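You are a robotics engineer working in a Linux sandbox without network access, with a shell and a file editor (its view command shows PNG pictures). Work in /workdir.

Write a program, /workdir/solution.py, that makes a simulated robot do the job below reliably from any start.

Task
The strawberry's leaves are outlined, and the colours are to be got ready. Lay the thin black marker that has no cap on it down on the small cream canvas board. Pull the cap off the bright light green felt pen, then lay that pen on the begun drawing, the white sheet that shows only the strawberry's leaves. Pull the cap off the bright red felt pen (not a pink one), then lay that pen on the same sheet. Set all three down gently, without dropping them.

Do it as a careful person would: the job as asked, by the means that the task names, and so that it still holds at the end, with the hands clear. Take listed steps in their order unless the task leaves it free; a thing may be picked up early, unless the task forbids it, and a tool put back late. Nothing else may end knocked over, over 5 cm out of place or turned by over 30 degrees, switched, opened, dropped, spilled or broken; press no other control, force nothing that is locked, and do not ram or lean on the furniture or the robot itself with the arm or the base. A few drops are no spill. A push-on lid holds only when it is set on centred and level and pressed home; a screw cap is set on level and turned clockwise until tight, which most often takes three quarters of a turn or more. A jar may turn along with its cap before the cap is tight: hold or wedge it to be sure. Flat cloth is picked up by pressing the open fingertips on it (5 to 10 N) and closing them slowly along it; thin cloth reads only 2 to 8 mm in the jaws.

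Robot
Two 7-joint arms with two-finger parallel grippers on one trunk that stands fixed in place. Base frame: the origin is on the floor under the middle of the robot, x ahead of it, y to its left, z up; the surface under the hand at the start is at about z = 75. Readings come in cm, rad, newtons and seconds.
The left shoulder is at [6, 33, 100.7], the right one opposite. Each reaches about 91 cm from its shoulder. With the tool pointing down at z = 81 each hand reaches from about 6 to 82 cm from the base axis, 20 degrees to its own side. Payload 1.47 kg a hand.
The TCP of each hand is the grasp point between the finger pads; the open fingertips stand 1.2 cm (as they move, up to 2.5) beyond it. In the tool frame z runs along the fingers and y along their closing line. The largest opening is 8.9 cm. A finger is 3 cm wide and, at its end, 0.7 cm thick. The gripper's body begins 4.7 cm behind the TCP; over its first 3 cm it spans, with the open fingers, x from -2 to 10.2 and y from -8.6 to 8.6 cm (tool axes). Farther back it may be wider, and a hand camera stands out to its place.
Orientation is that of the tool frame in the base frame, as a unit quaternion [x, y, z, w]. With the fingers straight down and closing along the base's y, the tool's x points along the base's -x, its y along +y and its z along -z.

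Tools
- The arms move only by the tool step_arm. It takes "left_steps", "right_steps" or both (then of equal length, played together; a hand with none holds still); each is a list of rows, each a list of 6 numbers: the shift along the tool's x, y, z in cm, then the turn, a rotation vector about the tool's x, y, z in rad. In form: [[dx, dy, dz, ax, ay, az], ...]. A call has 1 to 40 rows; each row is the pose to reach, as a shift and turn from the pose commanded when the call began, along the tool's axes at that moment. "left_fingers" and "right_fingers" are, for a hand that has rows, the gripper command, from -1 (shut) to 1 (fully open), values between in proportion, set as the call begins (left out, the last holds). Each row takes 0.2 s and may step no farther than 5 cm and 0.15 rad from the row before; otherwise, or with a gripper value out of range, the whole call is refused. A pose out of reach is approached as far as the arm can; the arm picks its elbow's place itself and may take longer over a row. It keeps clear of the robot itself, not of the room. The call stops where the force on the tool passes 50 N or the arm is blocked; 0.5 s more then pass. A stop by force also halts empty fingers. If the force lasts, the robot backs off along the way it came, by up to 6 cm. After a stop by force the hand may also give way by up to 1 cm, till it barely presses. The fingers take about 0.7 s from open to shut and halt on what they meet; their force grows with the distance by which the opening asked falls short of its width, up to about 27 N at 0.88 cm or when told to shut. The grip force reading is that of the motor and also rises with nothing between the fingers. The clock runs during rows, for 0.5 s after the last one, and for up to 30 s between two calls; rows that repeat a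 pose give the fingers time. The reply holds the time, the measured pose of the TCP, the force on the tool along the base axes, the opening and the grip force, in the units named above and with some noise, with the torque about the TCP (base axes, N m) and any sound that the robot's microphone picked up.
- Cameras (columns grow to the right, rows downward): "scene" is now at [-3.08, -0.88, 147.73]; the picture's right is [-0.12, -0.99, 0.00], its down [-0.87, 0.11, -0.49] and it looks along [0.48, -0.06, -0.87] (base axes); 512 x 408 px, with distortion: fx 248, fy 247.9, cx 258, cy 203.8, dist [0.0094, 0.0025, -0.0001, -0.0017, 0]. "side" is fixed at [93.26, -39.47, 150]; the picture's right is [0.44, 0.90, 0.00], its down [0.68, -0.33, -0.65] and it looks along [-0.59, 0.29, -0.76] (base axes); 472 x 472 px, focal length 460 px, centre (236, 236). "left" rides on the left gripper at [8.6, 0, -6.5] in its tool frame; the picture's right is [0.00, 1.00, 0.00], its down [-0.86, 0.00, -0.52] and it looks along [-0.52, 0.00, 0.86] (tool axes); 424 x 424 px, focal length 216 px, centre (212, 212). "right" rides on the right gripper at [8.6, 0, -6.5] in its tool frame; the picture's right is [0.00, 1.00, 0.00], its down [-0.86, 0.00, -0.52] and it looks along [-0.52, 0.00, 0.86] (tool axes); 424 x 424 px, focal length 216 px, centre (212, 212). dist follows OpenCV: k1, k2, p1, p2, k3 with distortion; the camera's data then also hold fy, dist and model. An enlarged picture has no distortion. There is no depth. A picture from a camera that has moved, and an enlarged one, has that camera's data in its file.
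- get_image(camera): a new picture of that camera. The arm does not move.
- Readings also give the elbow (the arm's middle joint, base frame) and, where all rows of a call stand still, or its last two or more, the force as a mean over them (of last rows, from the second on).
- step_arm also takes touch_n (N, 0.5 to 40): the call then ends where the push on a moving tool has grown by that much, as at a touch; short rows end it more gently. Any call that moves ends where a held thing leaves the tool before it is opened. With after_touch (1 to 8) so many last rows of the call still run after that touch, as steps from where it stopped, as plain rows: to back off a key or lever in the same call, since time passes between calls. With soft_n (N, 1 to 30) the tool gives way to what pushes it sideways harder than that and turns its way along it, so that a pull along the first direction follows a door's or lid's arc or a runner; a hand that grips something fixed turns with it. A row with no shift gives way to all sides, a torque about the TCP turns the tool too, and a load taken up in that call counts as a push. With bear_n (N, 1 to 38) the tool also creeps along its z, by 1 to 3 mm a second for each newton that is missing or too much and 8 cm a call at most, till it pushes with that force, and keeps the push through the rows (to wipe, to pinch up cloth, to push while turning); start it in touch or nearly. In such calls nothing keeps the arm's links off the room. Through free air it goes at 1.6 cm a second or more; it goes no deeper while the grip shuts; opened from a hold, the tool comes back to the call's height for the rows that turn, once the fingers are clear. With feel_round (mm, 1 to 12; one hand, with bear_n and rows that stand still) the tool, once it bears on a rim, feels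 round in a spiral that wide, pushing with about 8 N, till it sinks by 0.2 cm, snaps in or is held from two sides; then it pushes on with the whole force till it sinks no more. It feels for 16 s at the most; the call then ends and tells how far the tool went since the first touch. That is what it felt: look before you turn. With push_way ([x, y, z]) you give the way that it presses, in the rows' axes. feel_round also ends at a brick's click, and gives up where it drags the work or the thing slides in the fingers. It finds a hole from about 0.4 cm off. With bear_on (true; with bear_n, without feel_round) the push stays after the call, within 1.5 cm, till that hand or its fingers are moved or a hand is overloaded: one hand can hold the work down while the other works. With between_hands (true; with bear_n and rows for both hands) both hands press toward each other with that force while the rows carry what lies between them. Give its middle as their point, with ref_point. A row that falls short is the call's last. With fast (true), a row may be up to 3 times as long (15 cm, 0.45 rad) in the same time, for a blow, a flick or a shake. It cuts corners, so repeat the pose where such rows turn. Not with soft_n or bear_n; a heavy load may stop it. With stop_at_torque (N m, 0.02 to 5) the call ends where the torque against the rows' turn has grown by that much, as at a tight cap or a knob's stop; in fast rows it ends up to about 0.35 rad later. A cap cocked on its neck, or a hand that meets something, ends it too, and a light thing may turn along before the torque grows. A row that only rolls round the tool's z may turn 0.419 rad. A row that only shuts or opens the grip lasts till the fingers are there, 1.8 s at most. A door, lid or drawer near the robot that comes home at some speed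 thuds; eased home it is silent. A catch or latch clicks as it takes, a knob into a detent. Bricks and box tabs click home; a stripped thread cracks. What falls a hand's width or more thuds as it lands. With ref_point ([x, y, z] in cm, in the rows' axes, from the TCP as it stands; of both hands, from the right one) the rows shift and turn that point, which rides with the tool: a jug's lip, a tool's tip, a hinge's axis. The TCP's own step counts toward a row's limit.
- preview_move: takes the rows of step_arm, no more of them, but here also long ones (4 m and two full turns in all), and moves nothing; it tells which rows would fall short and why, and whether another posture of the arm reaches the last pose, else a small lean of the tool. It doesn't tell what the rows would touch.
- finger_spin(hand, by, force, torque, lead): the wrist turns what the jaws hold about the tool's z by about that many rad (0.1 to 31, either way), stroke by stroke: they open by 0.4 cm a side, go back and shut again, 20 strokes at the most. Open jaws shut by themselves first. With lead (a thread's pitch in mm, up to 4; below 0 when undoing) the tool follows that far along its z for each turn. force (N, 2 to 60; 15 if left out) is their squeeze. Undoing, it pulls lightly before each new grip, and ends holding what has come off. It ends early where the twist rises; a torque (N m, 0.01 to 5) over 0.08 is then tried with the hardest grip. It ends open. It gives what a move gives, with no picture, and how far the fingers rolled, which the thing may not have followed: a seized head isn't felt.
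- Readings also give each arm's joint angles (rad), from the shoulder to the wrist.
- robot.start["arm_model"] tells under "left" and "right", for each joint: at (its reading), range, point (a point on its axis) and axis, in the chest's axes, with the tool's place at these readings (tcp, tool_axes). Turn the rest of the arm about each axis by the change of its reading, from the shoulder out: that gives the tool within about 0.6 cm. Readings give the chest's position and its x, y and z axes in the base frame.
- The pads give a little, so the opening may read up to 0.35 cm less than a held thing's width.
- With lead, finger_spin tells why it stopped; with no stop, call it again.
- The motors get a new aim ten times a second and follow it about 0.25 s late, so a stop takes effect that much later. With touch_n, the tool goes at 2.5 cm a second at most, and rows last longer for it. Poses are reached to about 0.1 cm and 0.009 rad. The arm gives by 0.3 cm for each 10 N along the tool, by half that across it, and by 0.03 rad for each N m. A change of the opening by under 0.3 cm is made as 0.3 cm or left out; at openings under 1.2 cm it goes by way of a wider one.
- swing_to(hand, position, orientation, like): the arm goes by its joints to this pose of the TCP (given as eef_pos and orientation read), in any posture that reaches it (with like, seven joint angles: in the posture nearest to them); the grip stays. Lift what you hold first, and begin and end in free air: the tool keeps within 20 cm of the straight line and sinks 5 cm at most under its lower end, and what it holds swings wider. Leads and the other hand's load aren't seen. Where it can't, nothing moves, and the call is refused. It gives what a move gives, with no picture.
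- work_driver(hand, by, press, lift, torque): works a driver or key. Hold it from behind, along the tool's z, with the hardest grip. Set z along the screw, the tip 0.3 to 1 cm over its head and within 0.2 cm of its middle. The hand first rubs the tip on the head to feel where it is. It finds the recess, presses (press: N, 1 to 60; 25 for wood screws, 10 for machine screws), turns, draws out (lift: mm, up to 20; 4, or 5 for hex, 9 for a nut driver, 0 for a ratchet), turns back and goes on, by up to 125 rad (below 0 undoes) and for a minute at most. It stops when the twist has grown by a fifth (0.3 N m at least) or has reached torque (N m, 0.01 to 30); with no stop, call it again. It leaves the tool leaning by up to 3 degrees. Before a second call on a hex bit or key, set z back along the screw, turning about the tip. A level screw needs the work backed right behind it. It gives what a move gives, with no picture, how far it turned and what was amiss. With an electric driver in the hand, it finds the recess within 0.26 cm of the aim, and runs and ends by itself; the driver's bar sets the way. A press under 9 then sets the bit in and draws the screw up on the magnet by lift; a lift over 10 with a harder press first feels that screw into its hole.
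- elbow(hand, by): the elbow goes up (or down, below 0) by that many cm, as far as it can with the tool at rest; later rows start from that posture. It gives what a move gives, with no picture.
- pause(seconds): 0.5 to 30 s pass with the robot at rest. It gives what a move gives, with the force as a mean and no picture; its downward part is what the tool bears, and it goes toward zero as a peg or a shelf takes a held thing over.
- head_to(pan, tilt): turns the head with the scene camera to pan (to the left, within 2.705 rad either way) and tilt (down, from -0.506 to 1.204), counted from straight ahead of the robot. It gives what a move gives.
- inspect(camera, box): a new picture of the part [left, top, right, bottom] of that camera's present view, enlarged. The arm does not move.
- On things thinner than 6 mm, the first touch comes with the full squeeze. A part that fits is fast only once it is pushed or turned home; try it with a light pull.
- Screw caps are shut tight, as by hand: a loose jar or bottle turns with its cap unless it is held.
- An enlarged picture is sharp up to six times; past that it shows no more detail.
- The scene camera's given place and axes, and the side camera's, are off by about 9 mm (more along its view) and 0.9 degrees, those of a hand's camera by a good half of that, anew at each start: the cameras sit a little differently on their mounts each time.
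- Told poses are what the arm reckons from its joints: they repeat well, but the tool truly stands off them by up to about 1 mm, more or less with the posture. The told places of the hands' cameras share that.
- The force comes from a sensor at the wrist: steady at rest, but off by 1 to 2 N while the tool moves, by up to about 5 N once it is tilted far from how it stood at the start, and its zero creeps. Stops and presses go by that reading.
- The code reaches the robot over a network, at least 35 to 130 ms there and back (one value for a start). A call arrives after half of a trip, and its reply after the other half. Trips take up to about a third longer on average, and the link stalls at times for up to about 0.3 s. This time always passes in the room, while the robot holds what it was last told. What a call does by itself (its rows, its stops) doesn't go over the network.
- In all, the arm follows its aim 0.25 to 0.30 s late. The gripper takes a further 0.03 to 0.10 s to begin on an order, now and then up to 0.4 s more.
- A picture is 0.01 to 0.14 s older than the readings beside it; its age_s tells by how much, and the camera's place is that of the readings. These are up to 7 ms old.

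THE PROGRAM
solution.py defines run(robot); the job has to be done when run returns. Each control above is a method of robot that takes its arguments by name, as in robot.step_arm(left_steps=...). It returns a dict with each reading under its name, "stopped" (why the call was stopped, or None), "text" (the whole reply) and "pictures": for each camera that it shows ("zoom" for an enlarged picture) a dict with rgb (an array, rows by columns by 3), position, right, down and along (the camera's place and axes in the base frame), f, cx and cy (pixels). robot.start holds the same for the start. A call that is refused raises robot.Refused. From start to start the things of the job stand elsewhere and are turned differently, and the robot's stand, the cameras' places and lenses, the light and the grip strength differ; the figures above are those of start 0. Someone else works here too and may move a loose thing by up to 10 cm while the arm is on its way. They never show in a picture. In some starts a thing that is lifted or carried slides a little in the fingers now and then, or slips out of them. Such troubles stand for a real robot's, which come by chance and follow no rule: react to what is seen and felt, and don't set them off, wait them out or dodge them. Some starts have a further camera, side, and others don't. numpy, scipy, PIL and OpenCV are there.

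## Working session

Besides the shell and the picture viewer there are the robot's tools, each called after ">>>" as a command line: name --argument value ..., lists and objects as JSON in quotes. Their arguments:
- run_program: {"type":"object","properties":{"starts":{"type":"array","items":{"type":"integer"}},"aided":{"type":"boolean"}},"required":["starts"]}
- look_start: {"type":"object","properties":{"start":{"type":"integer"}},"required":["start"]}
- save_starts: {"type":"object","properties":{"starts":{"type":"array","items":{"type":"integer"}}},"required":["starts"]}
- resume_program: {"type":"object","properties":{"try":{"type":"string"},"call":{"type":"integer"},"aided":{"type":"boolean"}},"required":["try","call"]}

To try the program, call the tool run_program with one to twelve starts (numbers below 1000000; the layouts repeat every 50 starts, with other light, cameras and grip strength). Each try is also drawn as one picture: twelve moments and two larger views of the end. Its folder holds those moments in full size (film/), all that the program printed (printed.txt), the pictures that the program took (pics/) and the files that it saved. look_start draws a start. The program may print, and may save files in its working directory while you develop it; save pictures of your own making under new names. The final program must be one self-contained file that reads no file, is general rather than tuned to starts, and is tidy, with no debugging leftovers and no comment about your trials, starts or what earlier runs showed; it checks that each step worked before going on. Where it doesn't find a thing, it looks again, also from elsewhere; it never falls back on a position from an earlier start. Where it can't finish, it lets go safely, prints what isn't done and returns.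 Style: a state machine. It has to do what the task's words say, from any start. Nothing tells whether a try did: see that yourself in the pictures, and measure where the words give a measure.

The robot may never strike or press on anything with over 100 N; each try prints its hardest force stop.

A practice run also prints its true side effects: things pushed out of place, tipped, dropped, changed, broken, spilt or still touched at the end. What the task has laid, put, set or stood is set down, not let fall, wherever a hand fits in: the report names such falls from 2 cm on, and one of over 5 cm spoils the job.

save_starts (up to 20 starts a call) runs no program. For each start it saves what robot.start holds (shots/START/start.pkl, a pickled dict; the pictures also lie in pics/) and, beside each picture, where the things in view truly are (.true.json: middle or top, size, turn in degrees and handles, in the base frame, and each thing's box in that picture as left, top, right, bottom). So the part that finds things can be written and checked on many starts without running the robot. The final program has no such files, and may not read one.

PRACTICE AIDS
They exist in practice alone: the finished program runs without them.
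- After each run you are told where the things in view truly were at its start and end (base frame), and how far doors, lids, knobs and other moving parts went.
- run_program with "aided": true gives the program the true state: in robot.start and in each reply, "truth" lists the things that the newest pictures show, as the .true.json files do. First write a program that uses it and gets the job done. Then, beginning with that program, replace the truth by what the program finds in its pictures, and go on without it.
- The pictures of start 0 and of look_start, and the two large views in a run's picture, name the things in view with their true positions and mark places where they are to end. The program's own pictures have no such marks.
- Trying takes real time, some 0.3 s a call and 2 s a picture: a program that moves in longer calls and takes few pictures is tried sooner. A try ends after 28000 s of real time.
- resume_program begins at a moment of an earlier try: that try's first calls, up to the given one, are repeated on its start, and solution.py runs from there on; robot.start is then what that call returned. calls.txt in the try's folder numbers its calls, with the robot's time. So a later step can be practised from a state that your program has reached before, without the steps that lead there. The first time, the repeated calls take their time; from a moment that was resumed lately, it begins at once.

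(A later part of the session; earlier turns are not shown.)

View /workdir/runs/019_start45/film.png

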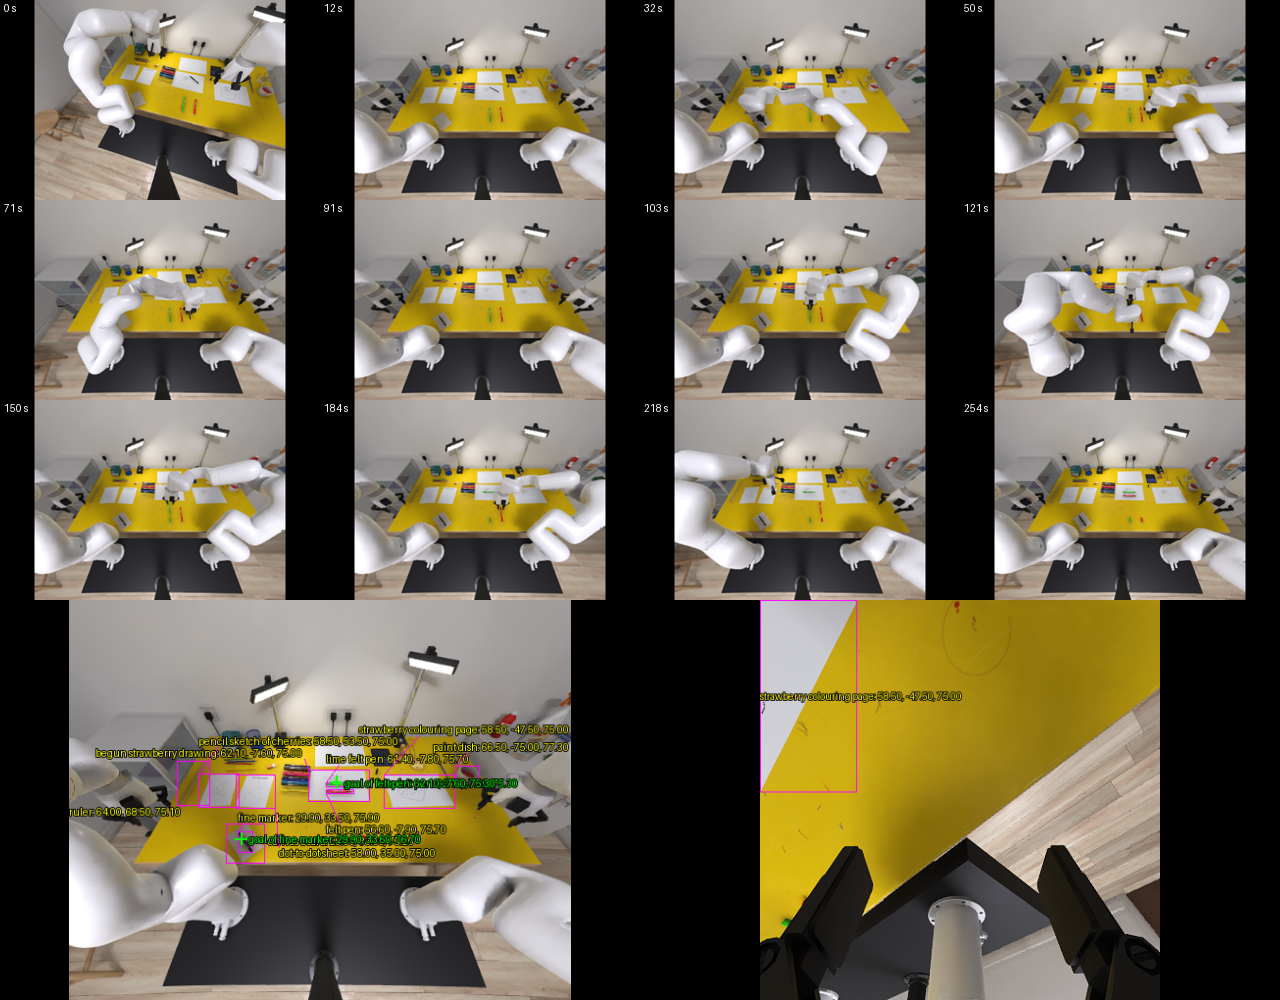

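View /workdir/dev/ends_019_0.png

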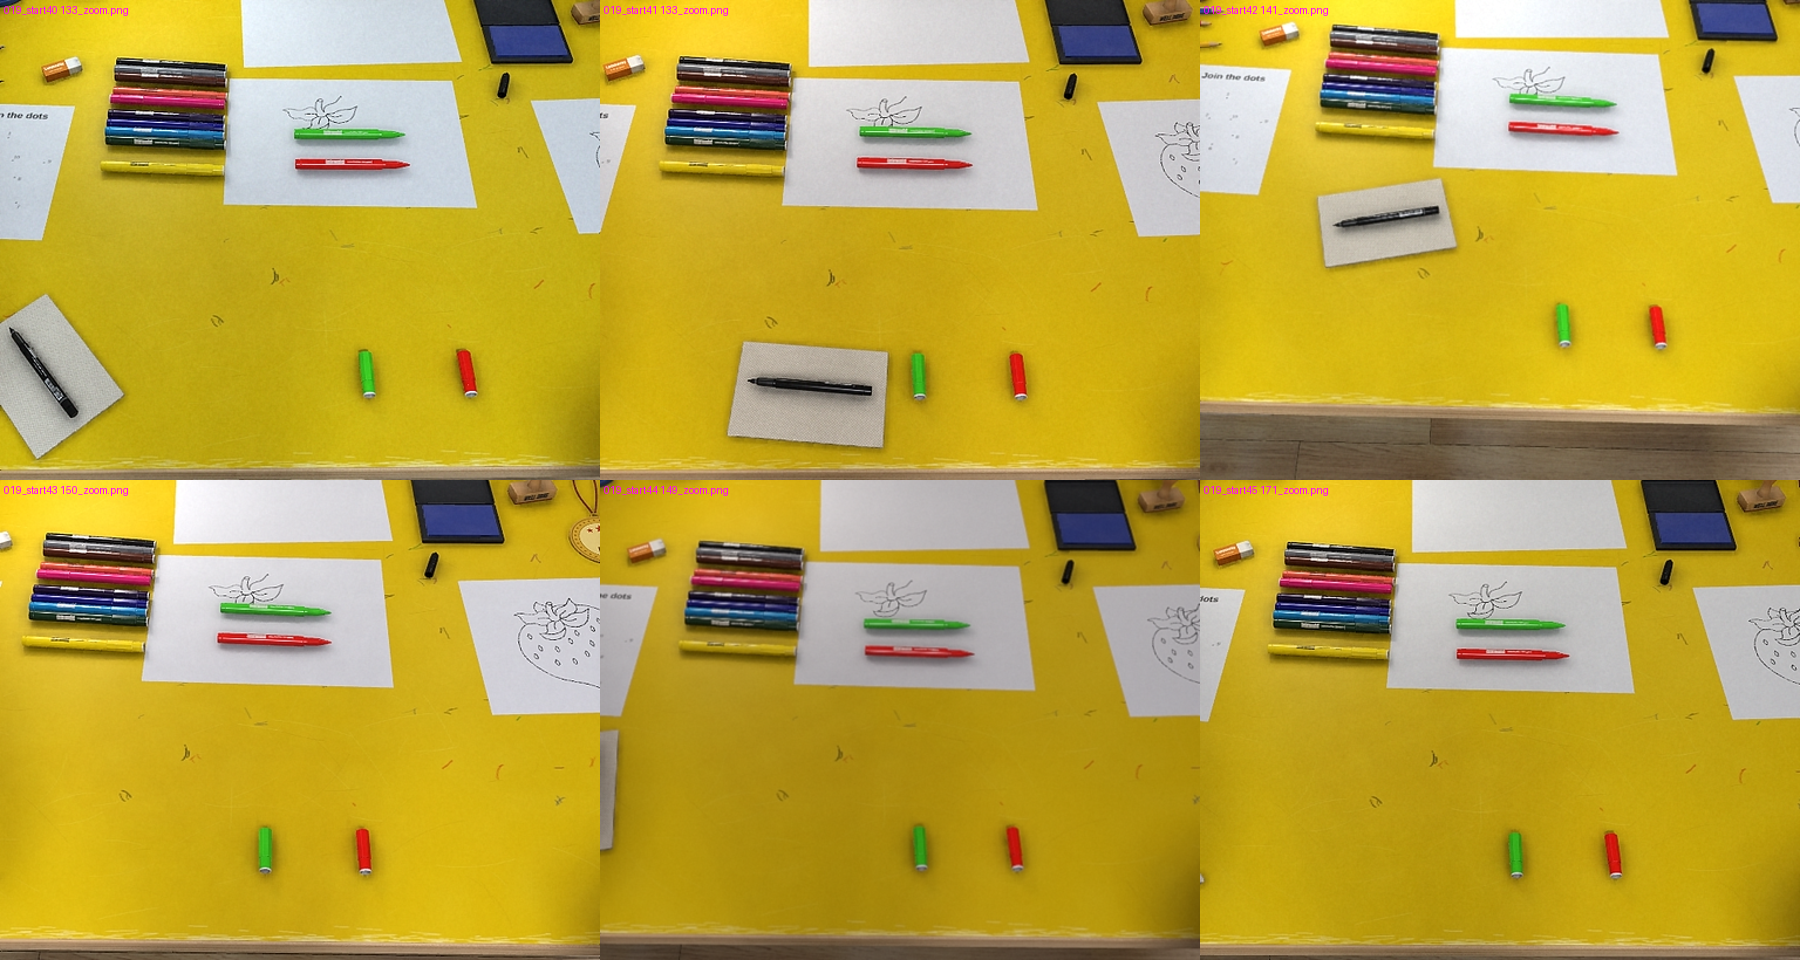

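View /workdir/dev/ends_019_1.png

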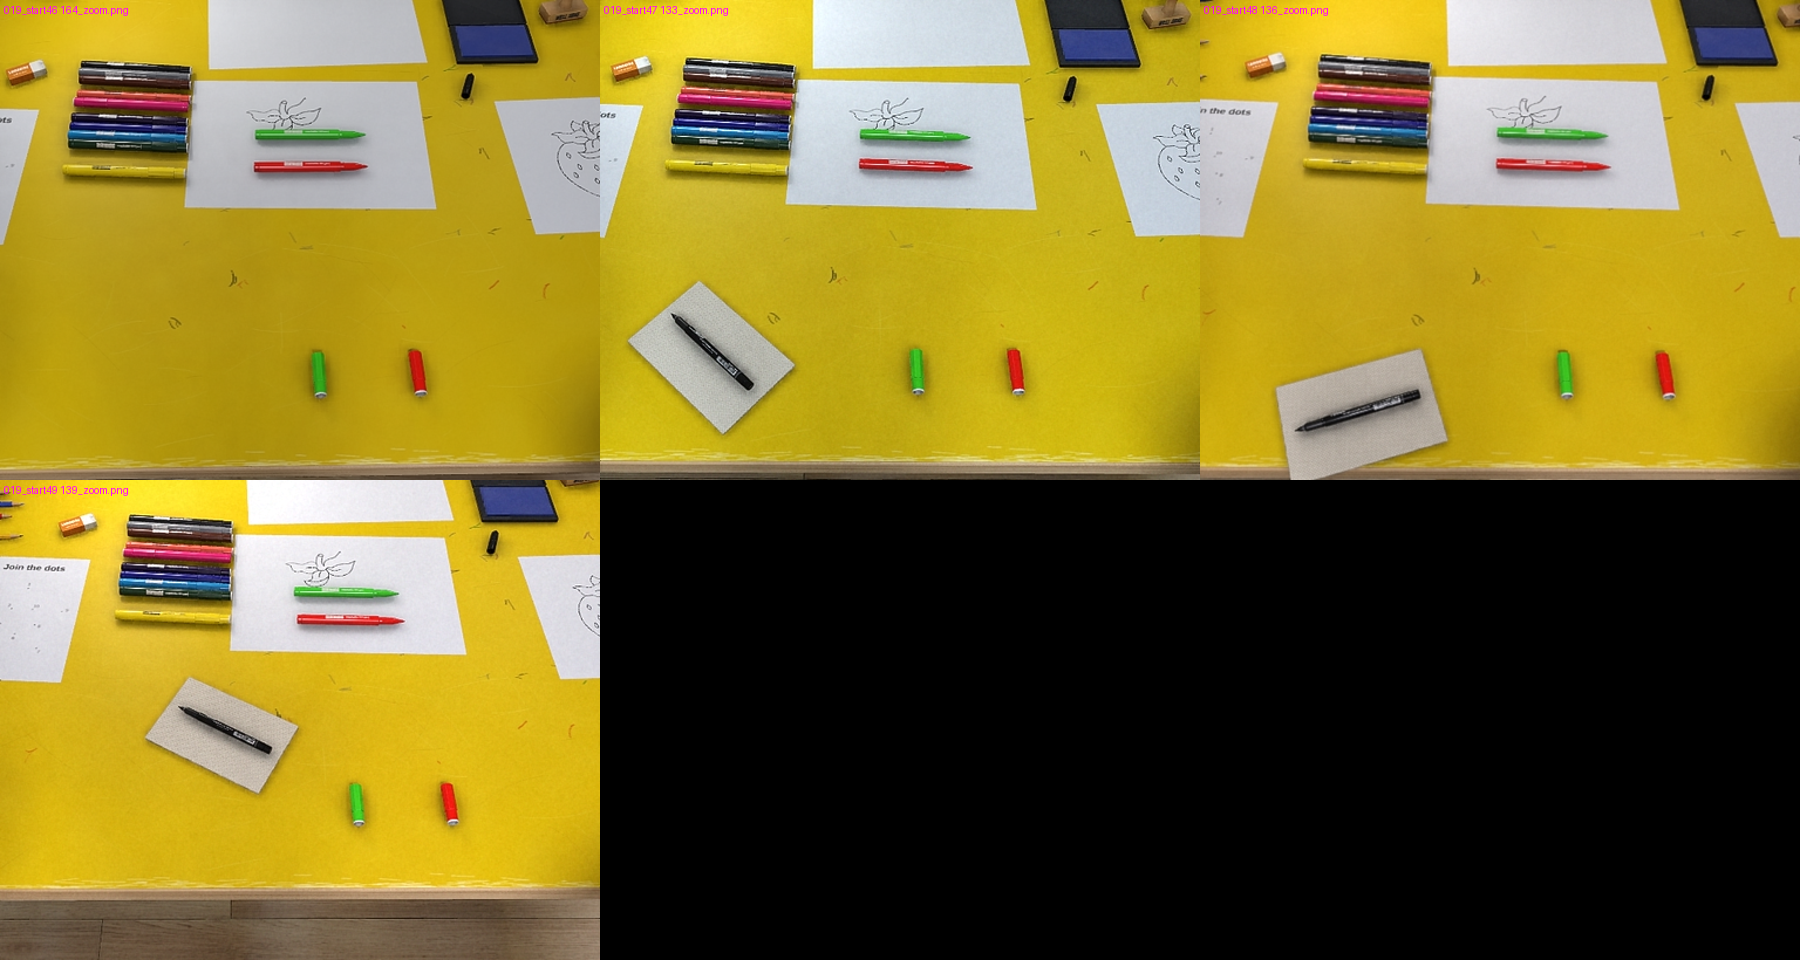

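View /workdir/dev/ends_far.png

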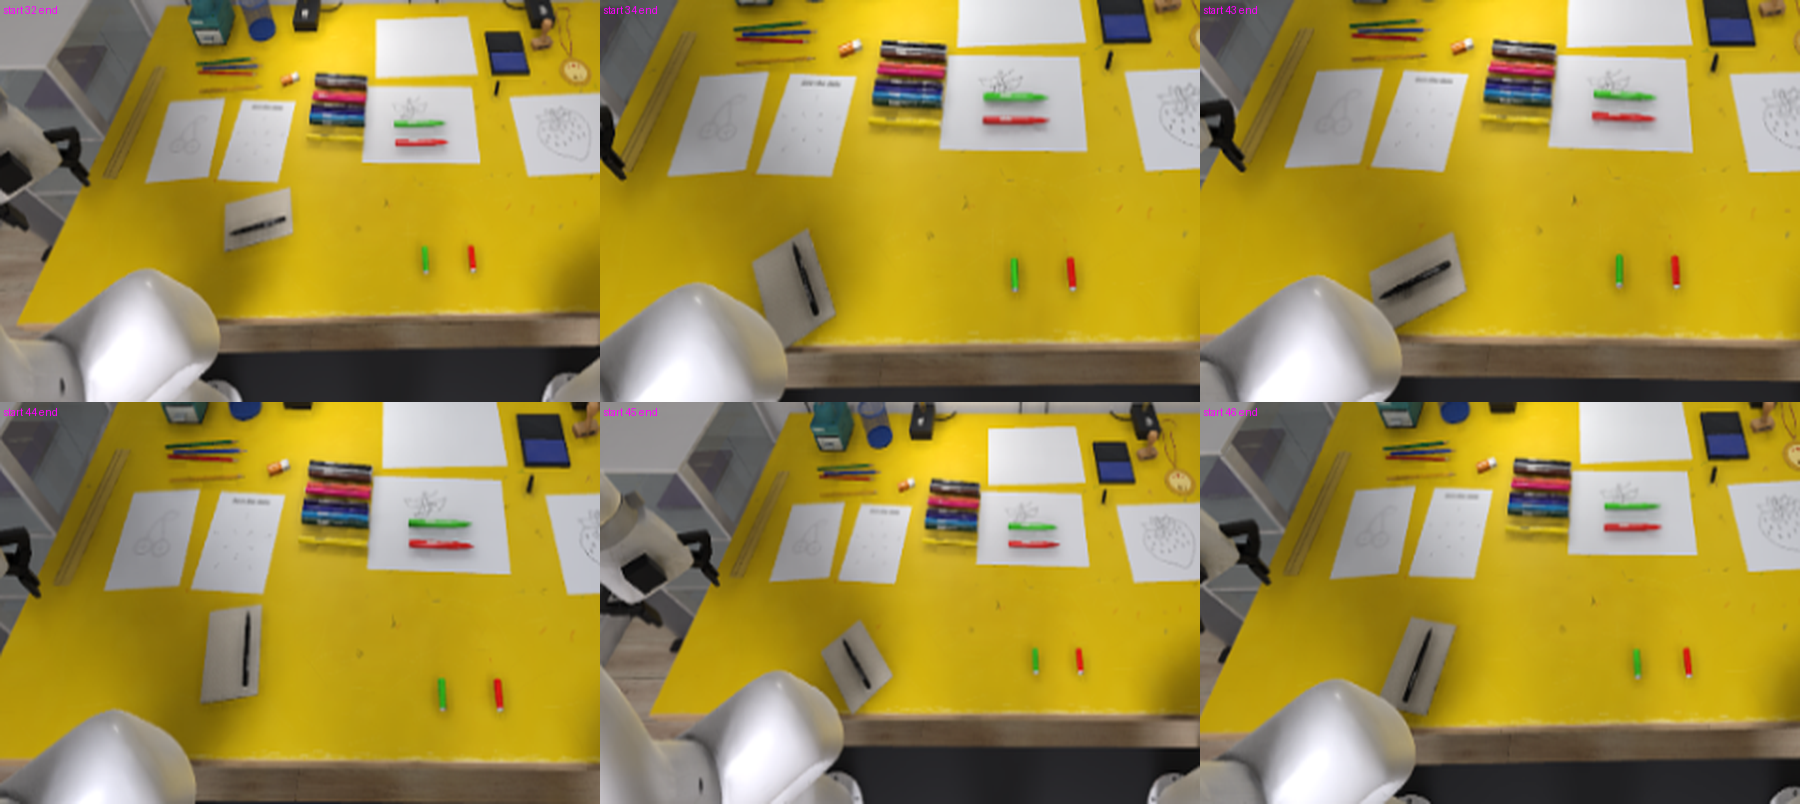

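```bash
cd /workdir/runs; for s in 45 46; do echo "== $s"; sed -n 1,62p 019_start$s/calls.txt | awk '{printf "%s:%s:%s  ",$1,$2,$4} END{print ""}'; done
```

```text
== 45
1:1.3:head_to  2:1.4:get_image  3:6.4:swing_to  4:8.0:step_arm  5:12.2:swing_to  6:12.2:inspect  7:12.5:inspect  8:17.7:step_arm  9:17.7:get_image  10:19.0:step_arm  11:20.5:step_arm  12:23.5:step_arm  13:24.7:step_arm  14:25.9:step_arm  15:31.8:step_arm  16:32.0:get_image  17:36.8:step_arm  18:41.6:step_arm  19:41.6:inspect  20:41.7:inspect  21:45.2:step_arm  22:45.2:get_image  23:46.2:step_arm  24:49.2:step_arm  25:50.2:step_arm  26:51.8:step_arm  27:53.1:step_arm  28:56.1:step_arm  29:56.2:inspect  30:56.3:inspect  31:60.6:step_arm  32:64.9:step_arm  33:65.0:get_image  34:66.3:step_arm  35:67.7:step_arm  36:70.6:step_arm  37:71.6:step_arm  38:72.8:step_arm  39:76.6:step_arm  40:80.4:step_arm  41:80.4:get_image  42:81.5:step_arm  43:84.7:step_arm  44:85.6:step_arm  45:87.0:step_arm  46:88.4:step_arm  47:91.0:step_arm  48:91.0:inspect  49:91.2:inspect  50:91.5:inspect  51:91.9:inspect  52:94.8:swing_to  53:95.7:step_arm  54:95.8:get_image  55:97.1:step_arm  56:98.8:step_arm  57:101.7:step_arm  58:102.9:step_arm  59:106.5:swing_to  60:108.7:step_arm  61:108.7:get_image  62:109.9:step_arm  
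== 46
1:1.2:head_to  2:1.3:get_image  3:2.4:step_arm  4:6.8:swing_to  5:10.5:swing_to  6:10.5:inspect  7:10.8:inspect  8:17.4:step_arm  9:17.5:get_image  10:18.8:step_arm  11:20.2:step_arm  12:23.4:step_arm  13:24.7:step_arm  14:26.0:step_arm  15:29.0:step_arm  16:29.1:get_image  17:30.1:step_arm  18:33.2:step_arm  19:34.2:step_arm  20:35.7:step_arm  21:37.1:step_arm  22:40.3:step_arm  23:40.3:inspect  24:40.5:inspect  25:45.0:step_arm  26:49.2:step_arm  27:49.3:get_image  28:50.6:step_arm  29:52.0:step_arm  30:55.3:step_arm  31:56.5:step_arm  32:57.7:step_arm  33:62.0:step_arm  34:66.4:step_arm  35:66.5:get_image  36:67.7:step_arm  37:70.9:step_arm  38:71.9:step_arm  39:73.3:step_arm  40:74.5:step_arm  41:77.2:step_arm  42:77.3:inspect  43:77.4:inspect  44:77.7:inspect  45:78.1:inspect  46:80.9:swing_to  47:82.0:step_arm  48:82.0:get_image  49:83.4:step_arm  50:85.0:step_arm  51:88.0:step_arm  52:89.2:step_arm  53:92.8:swing_to  54:95.0:step_arm  55:95.1:get_image  56:96.4:step_arm  57:97.8:step_arm  58:101.0:step_arm  59:102.3:step_arm  60:107.5:step_arm  61:108.5:step_arm  62:110.0:step_arm  
```

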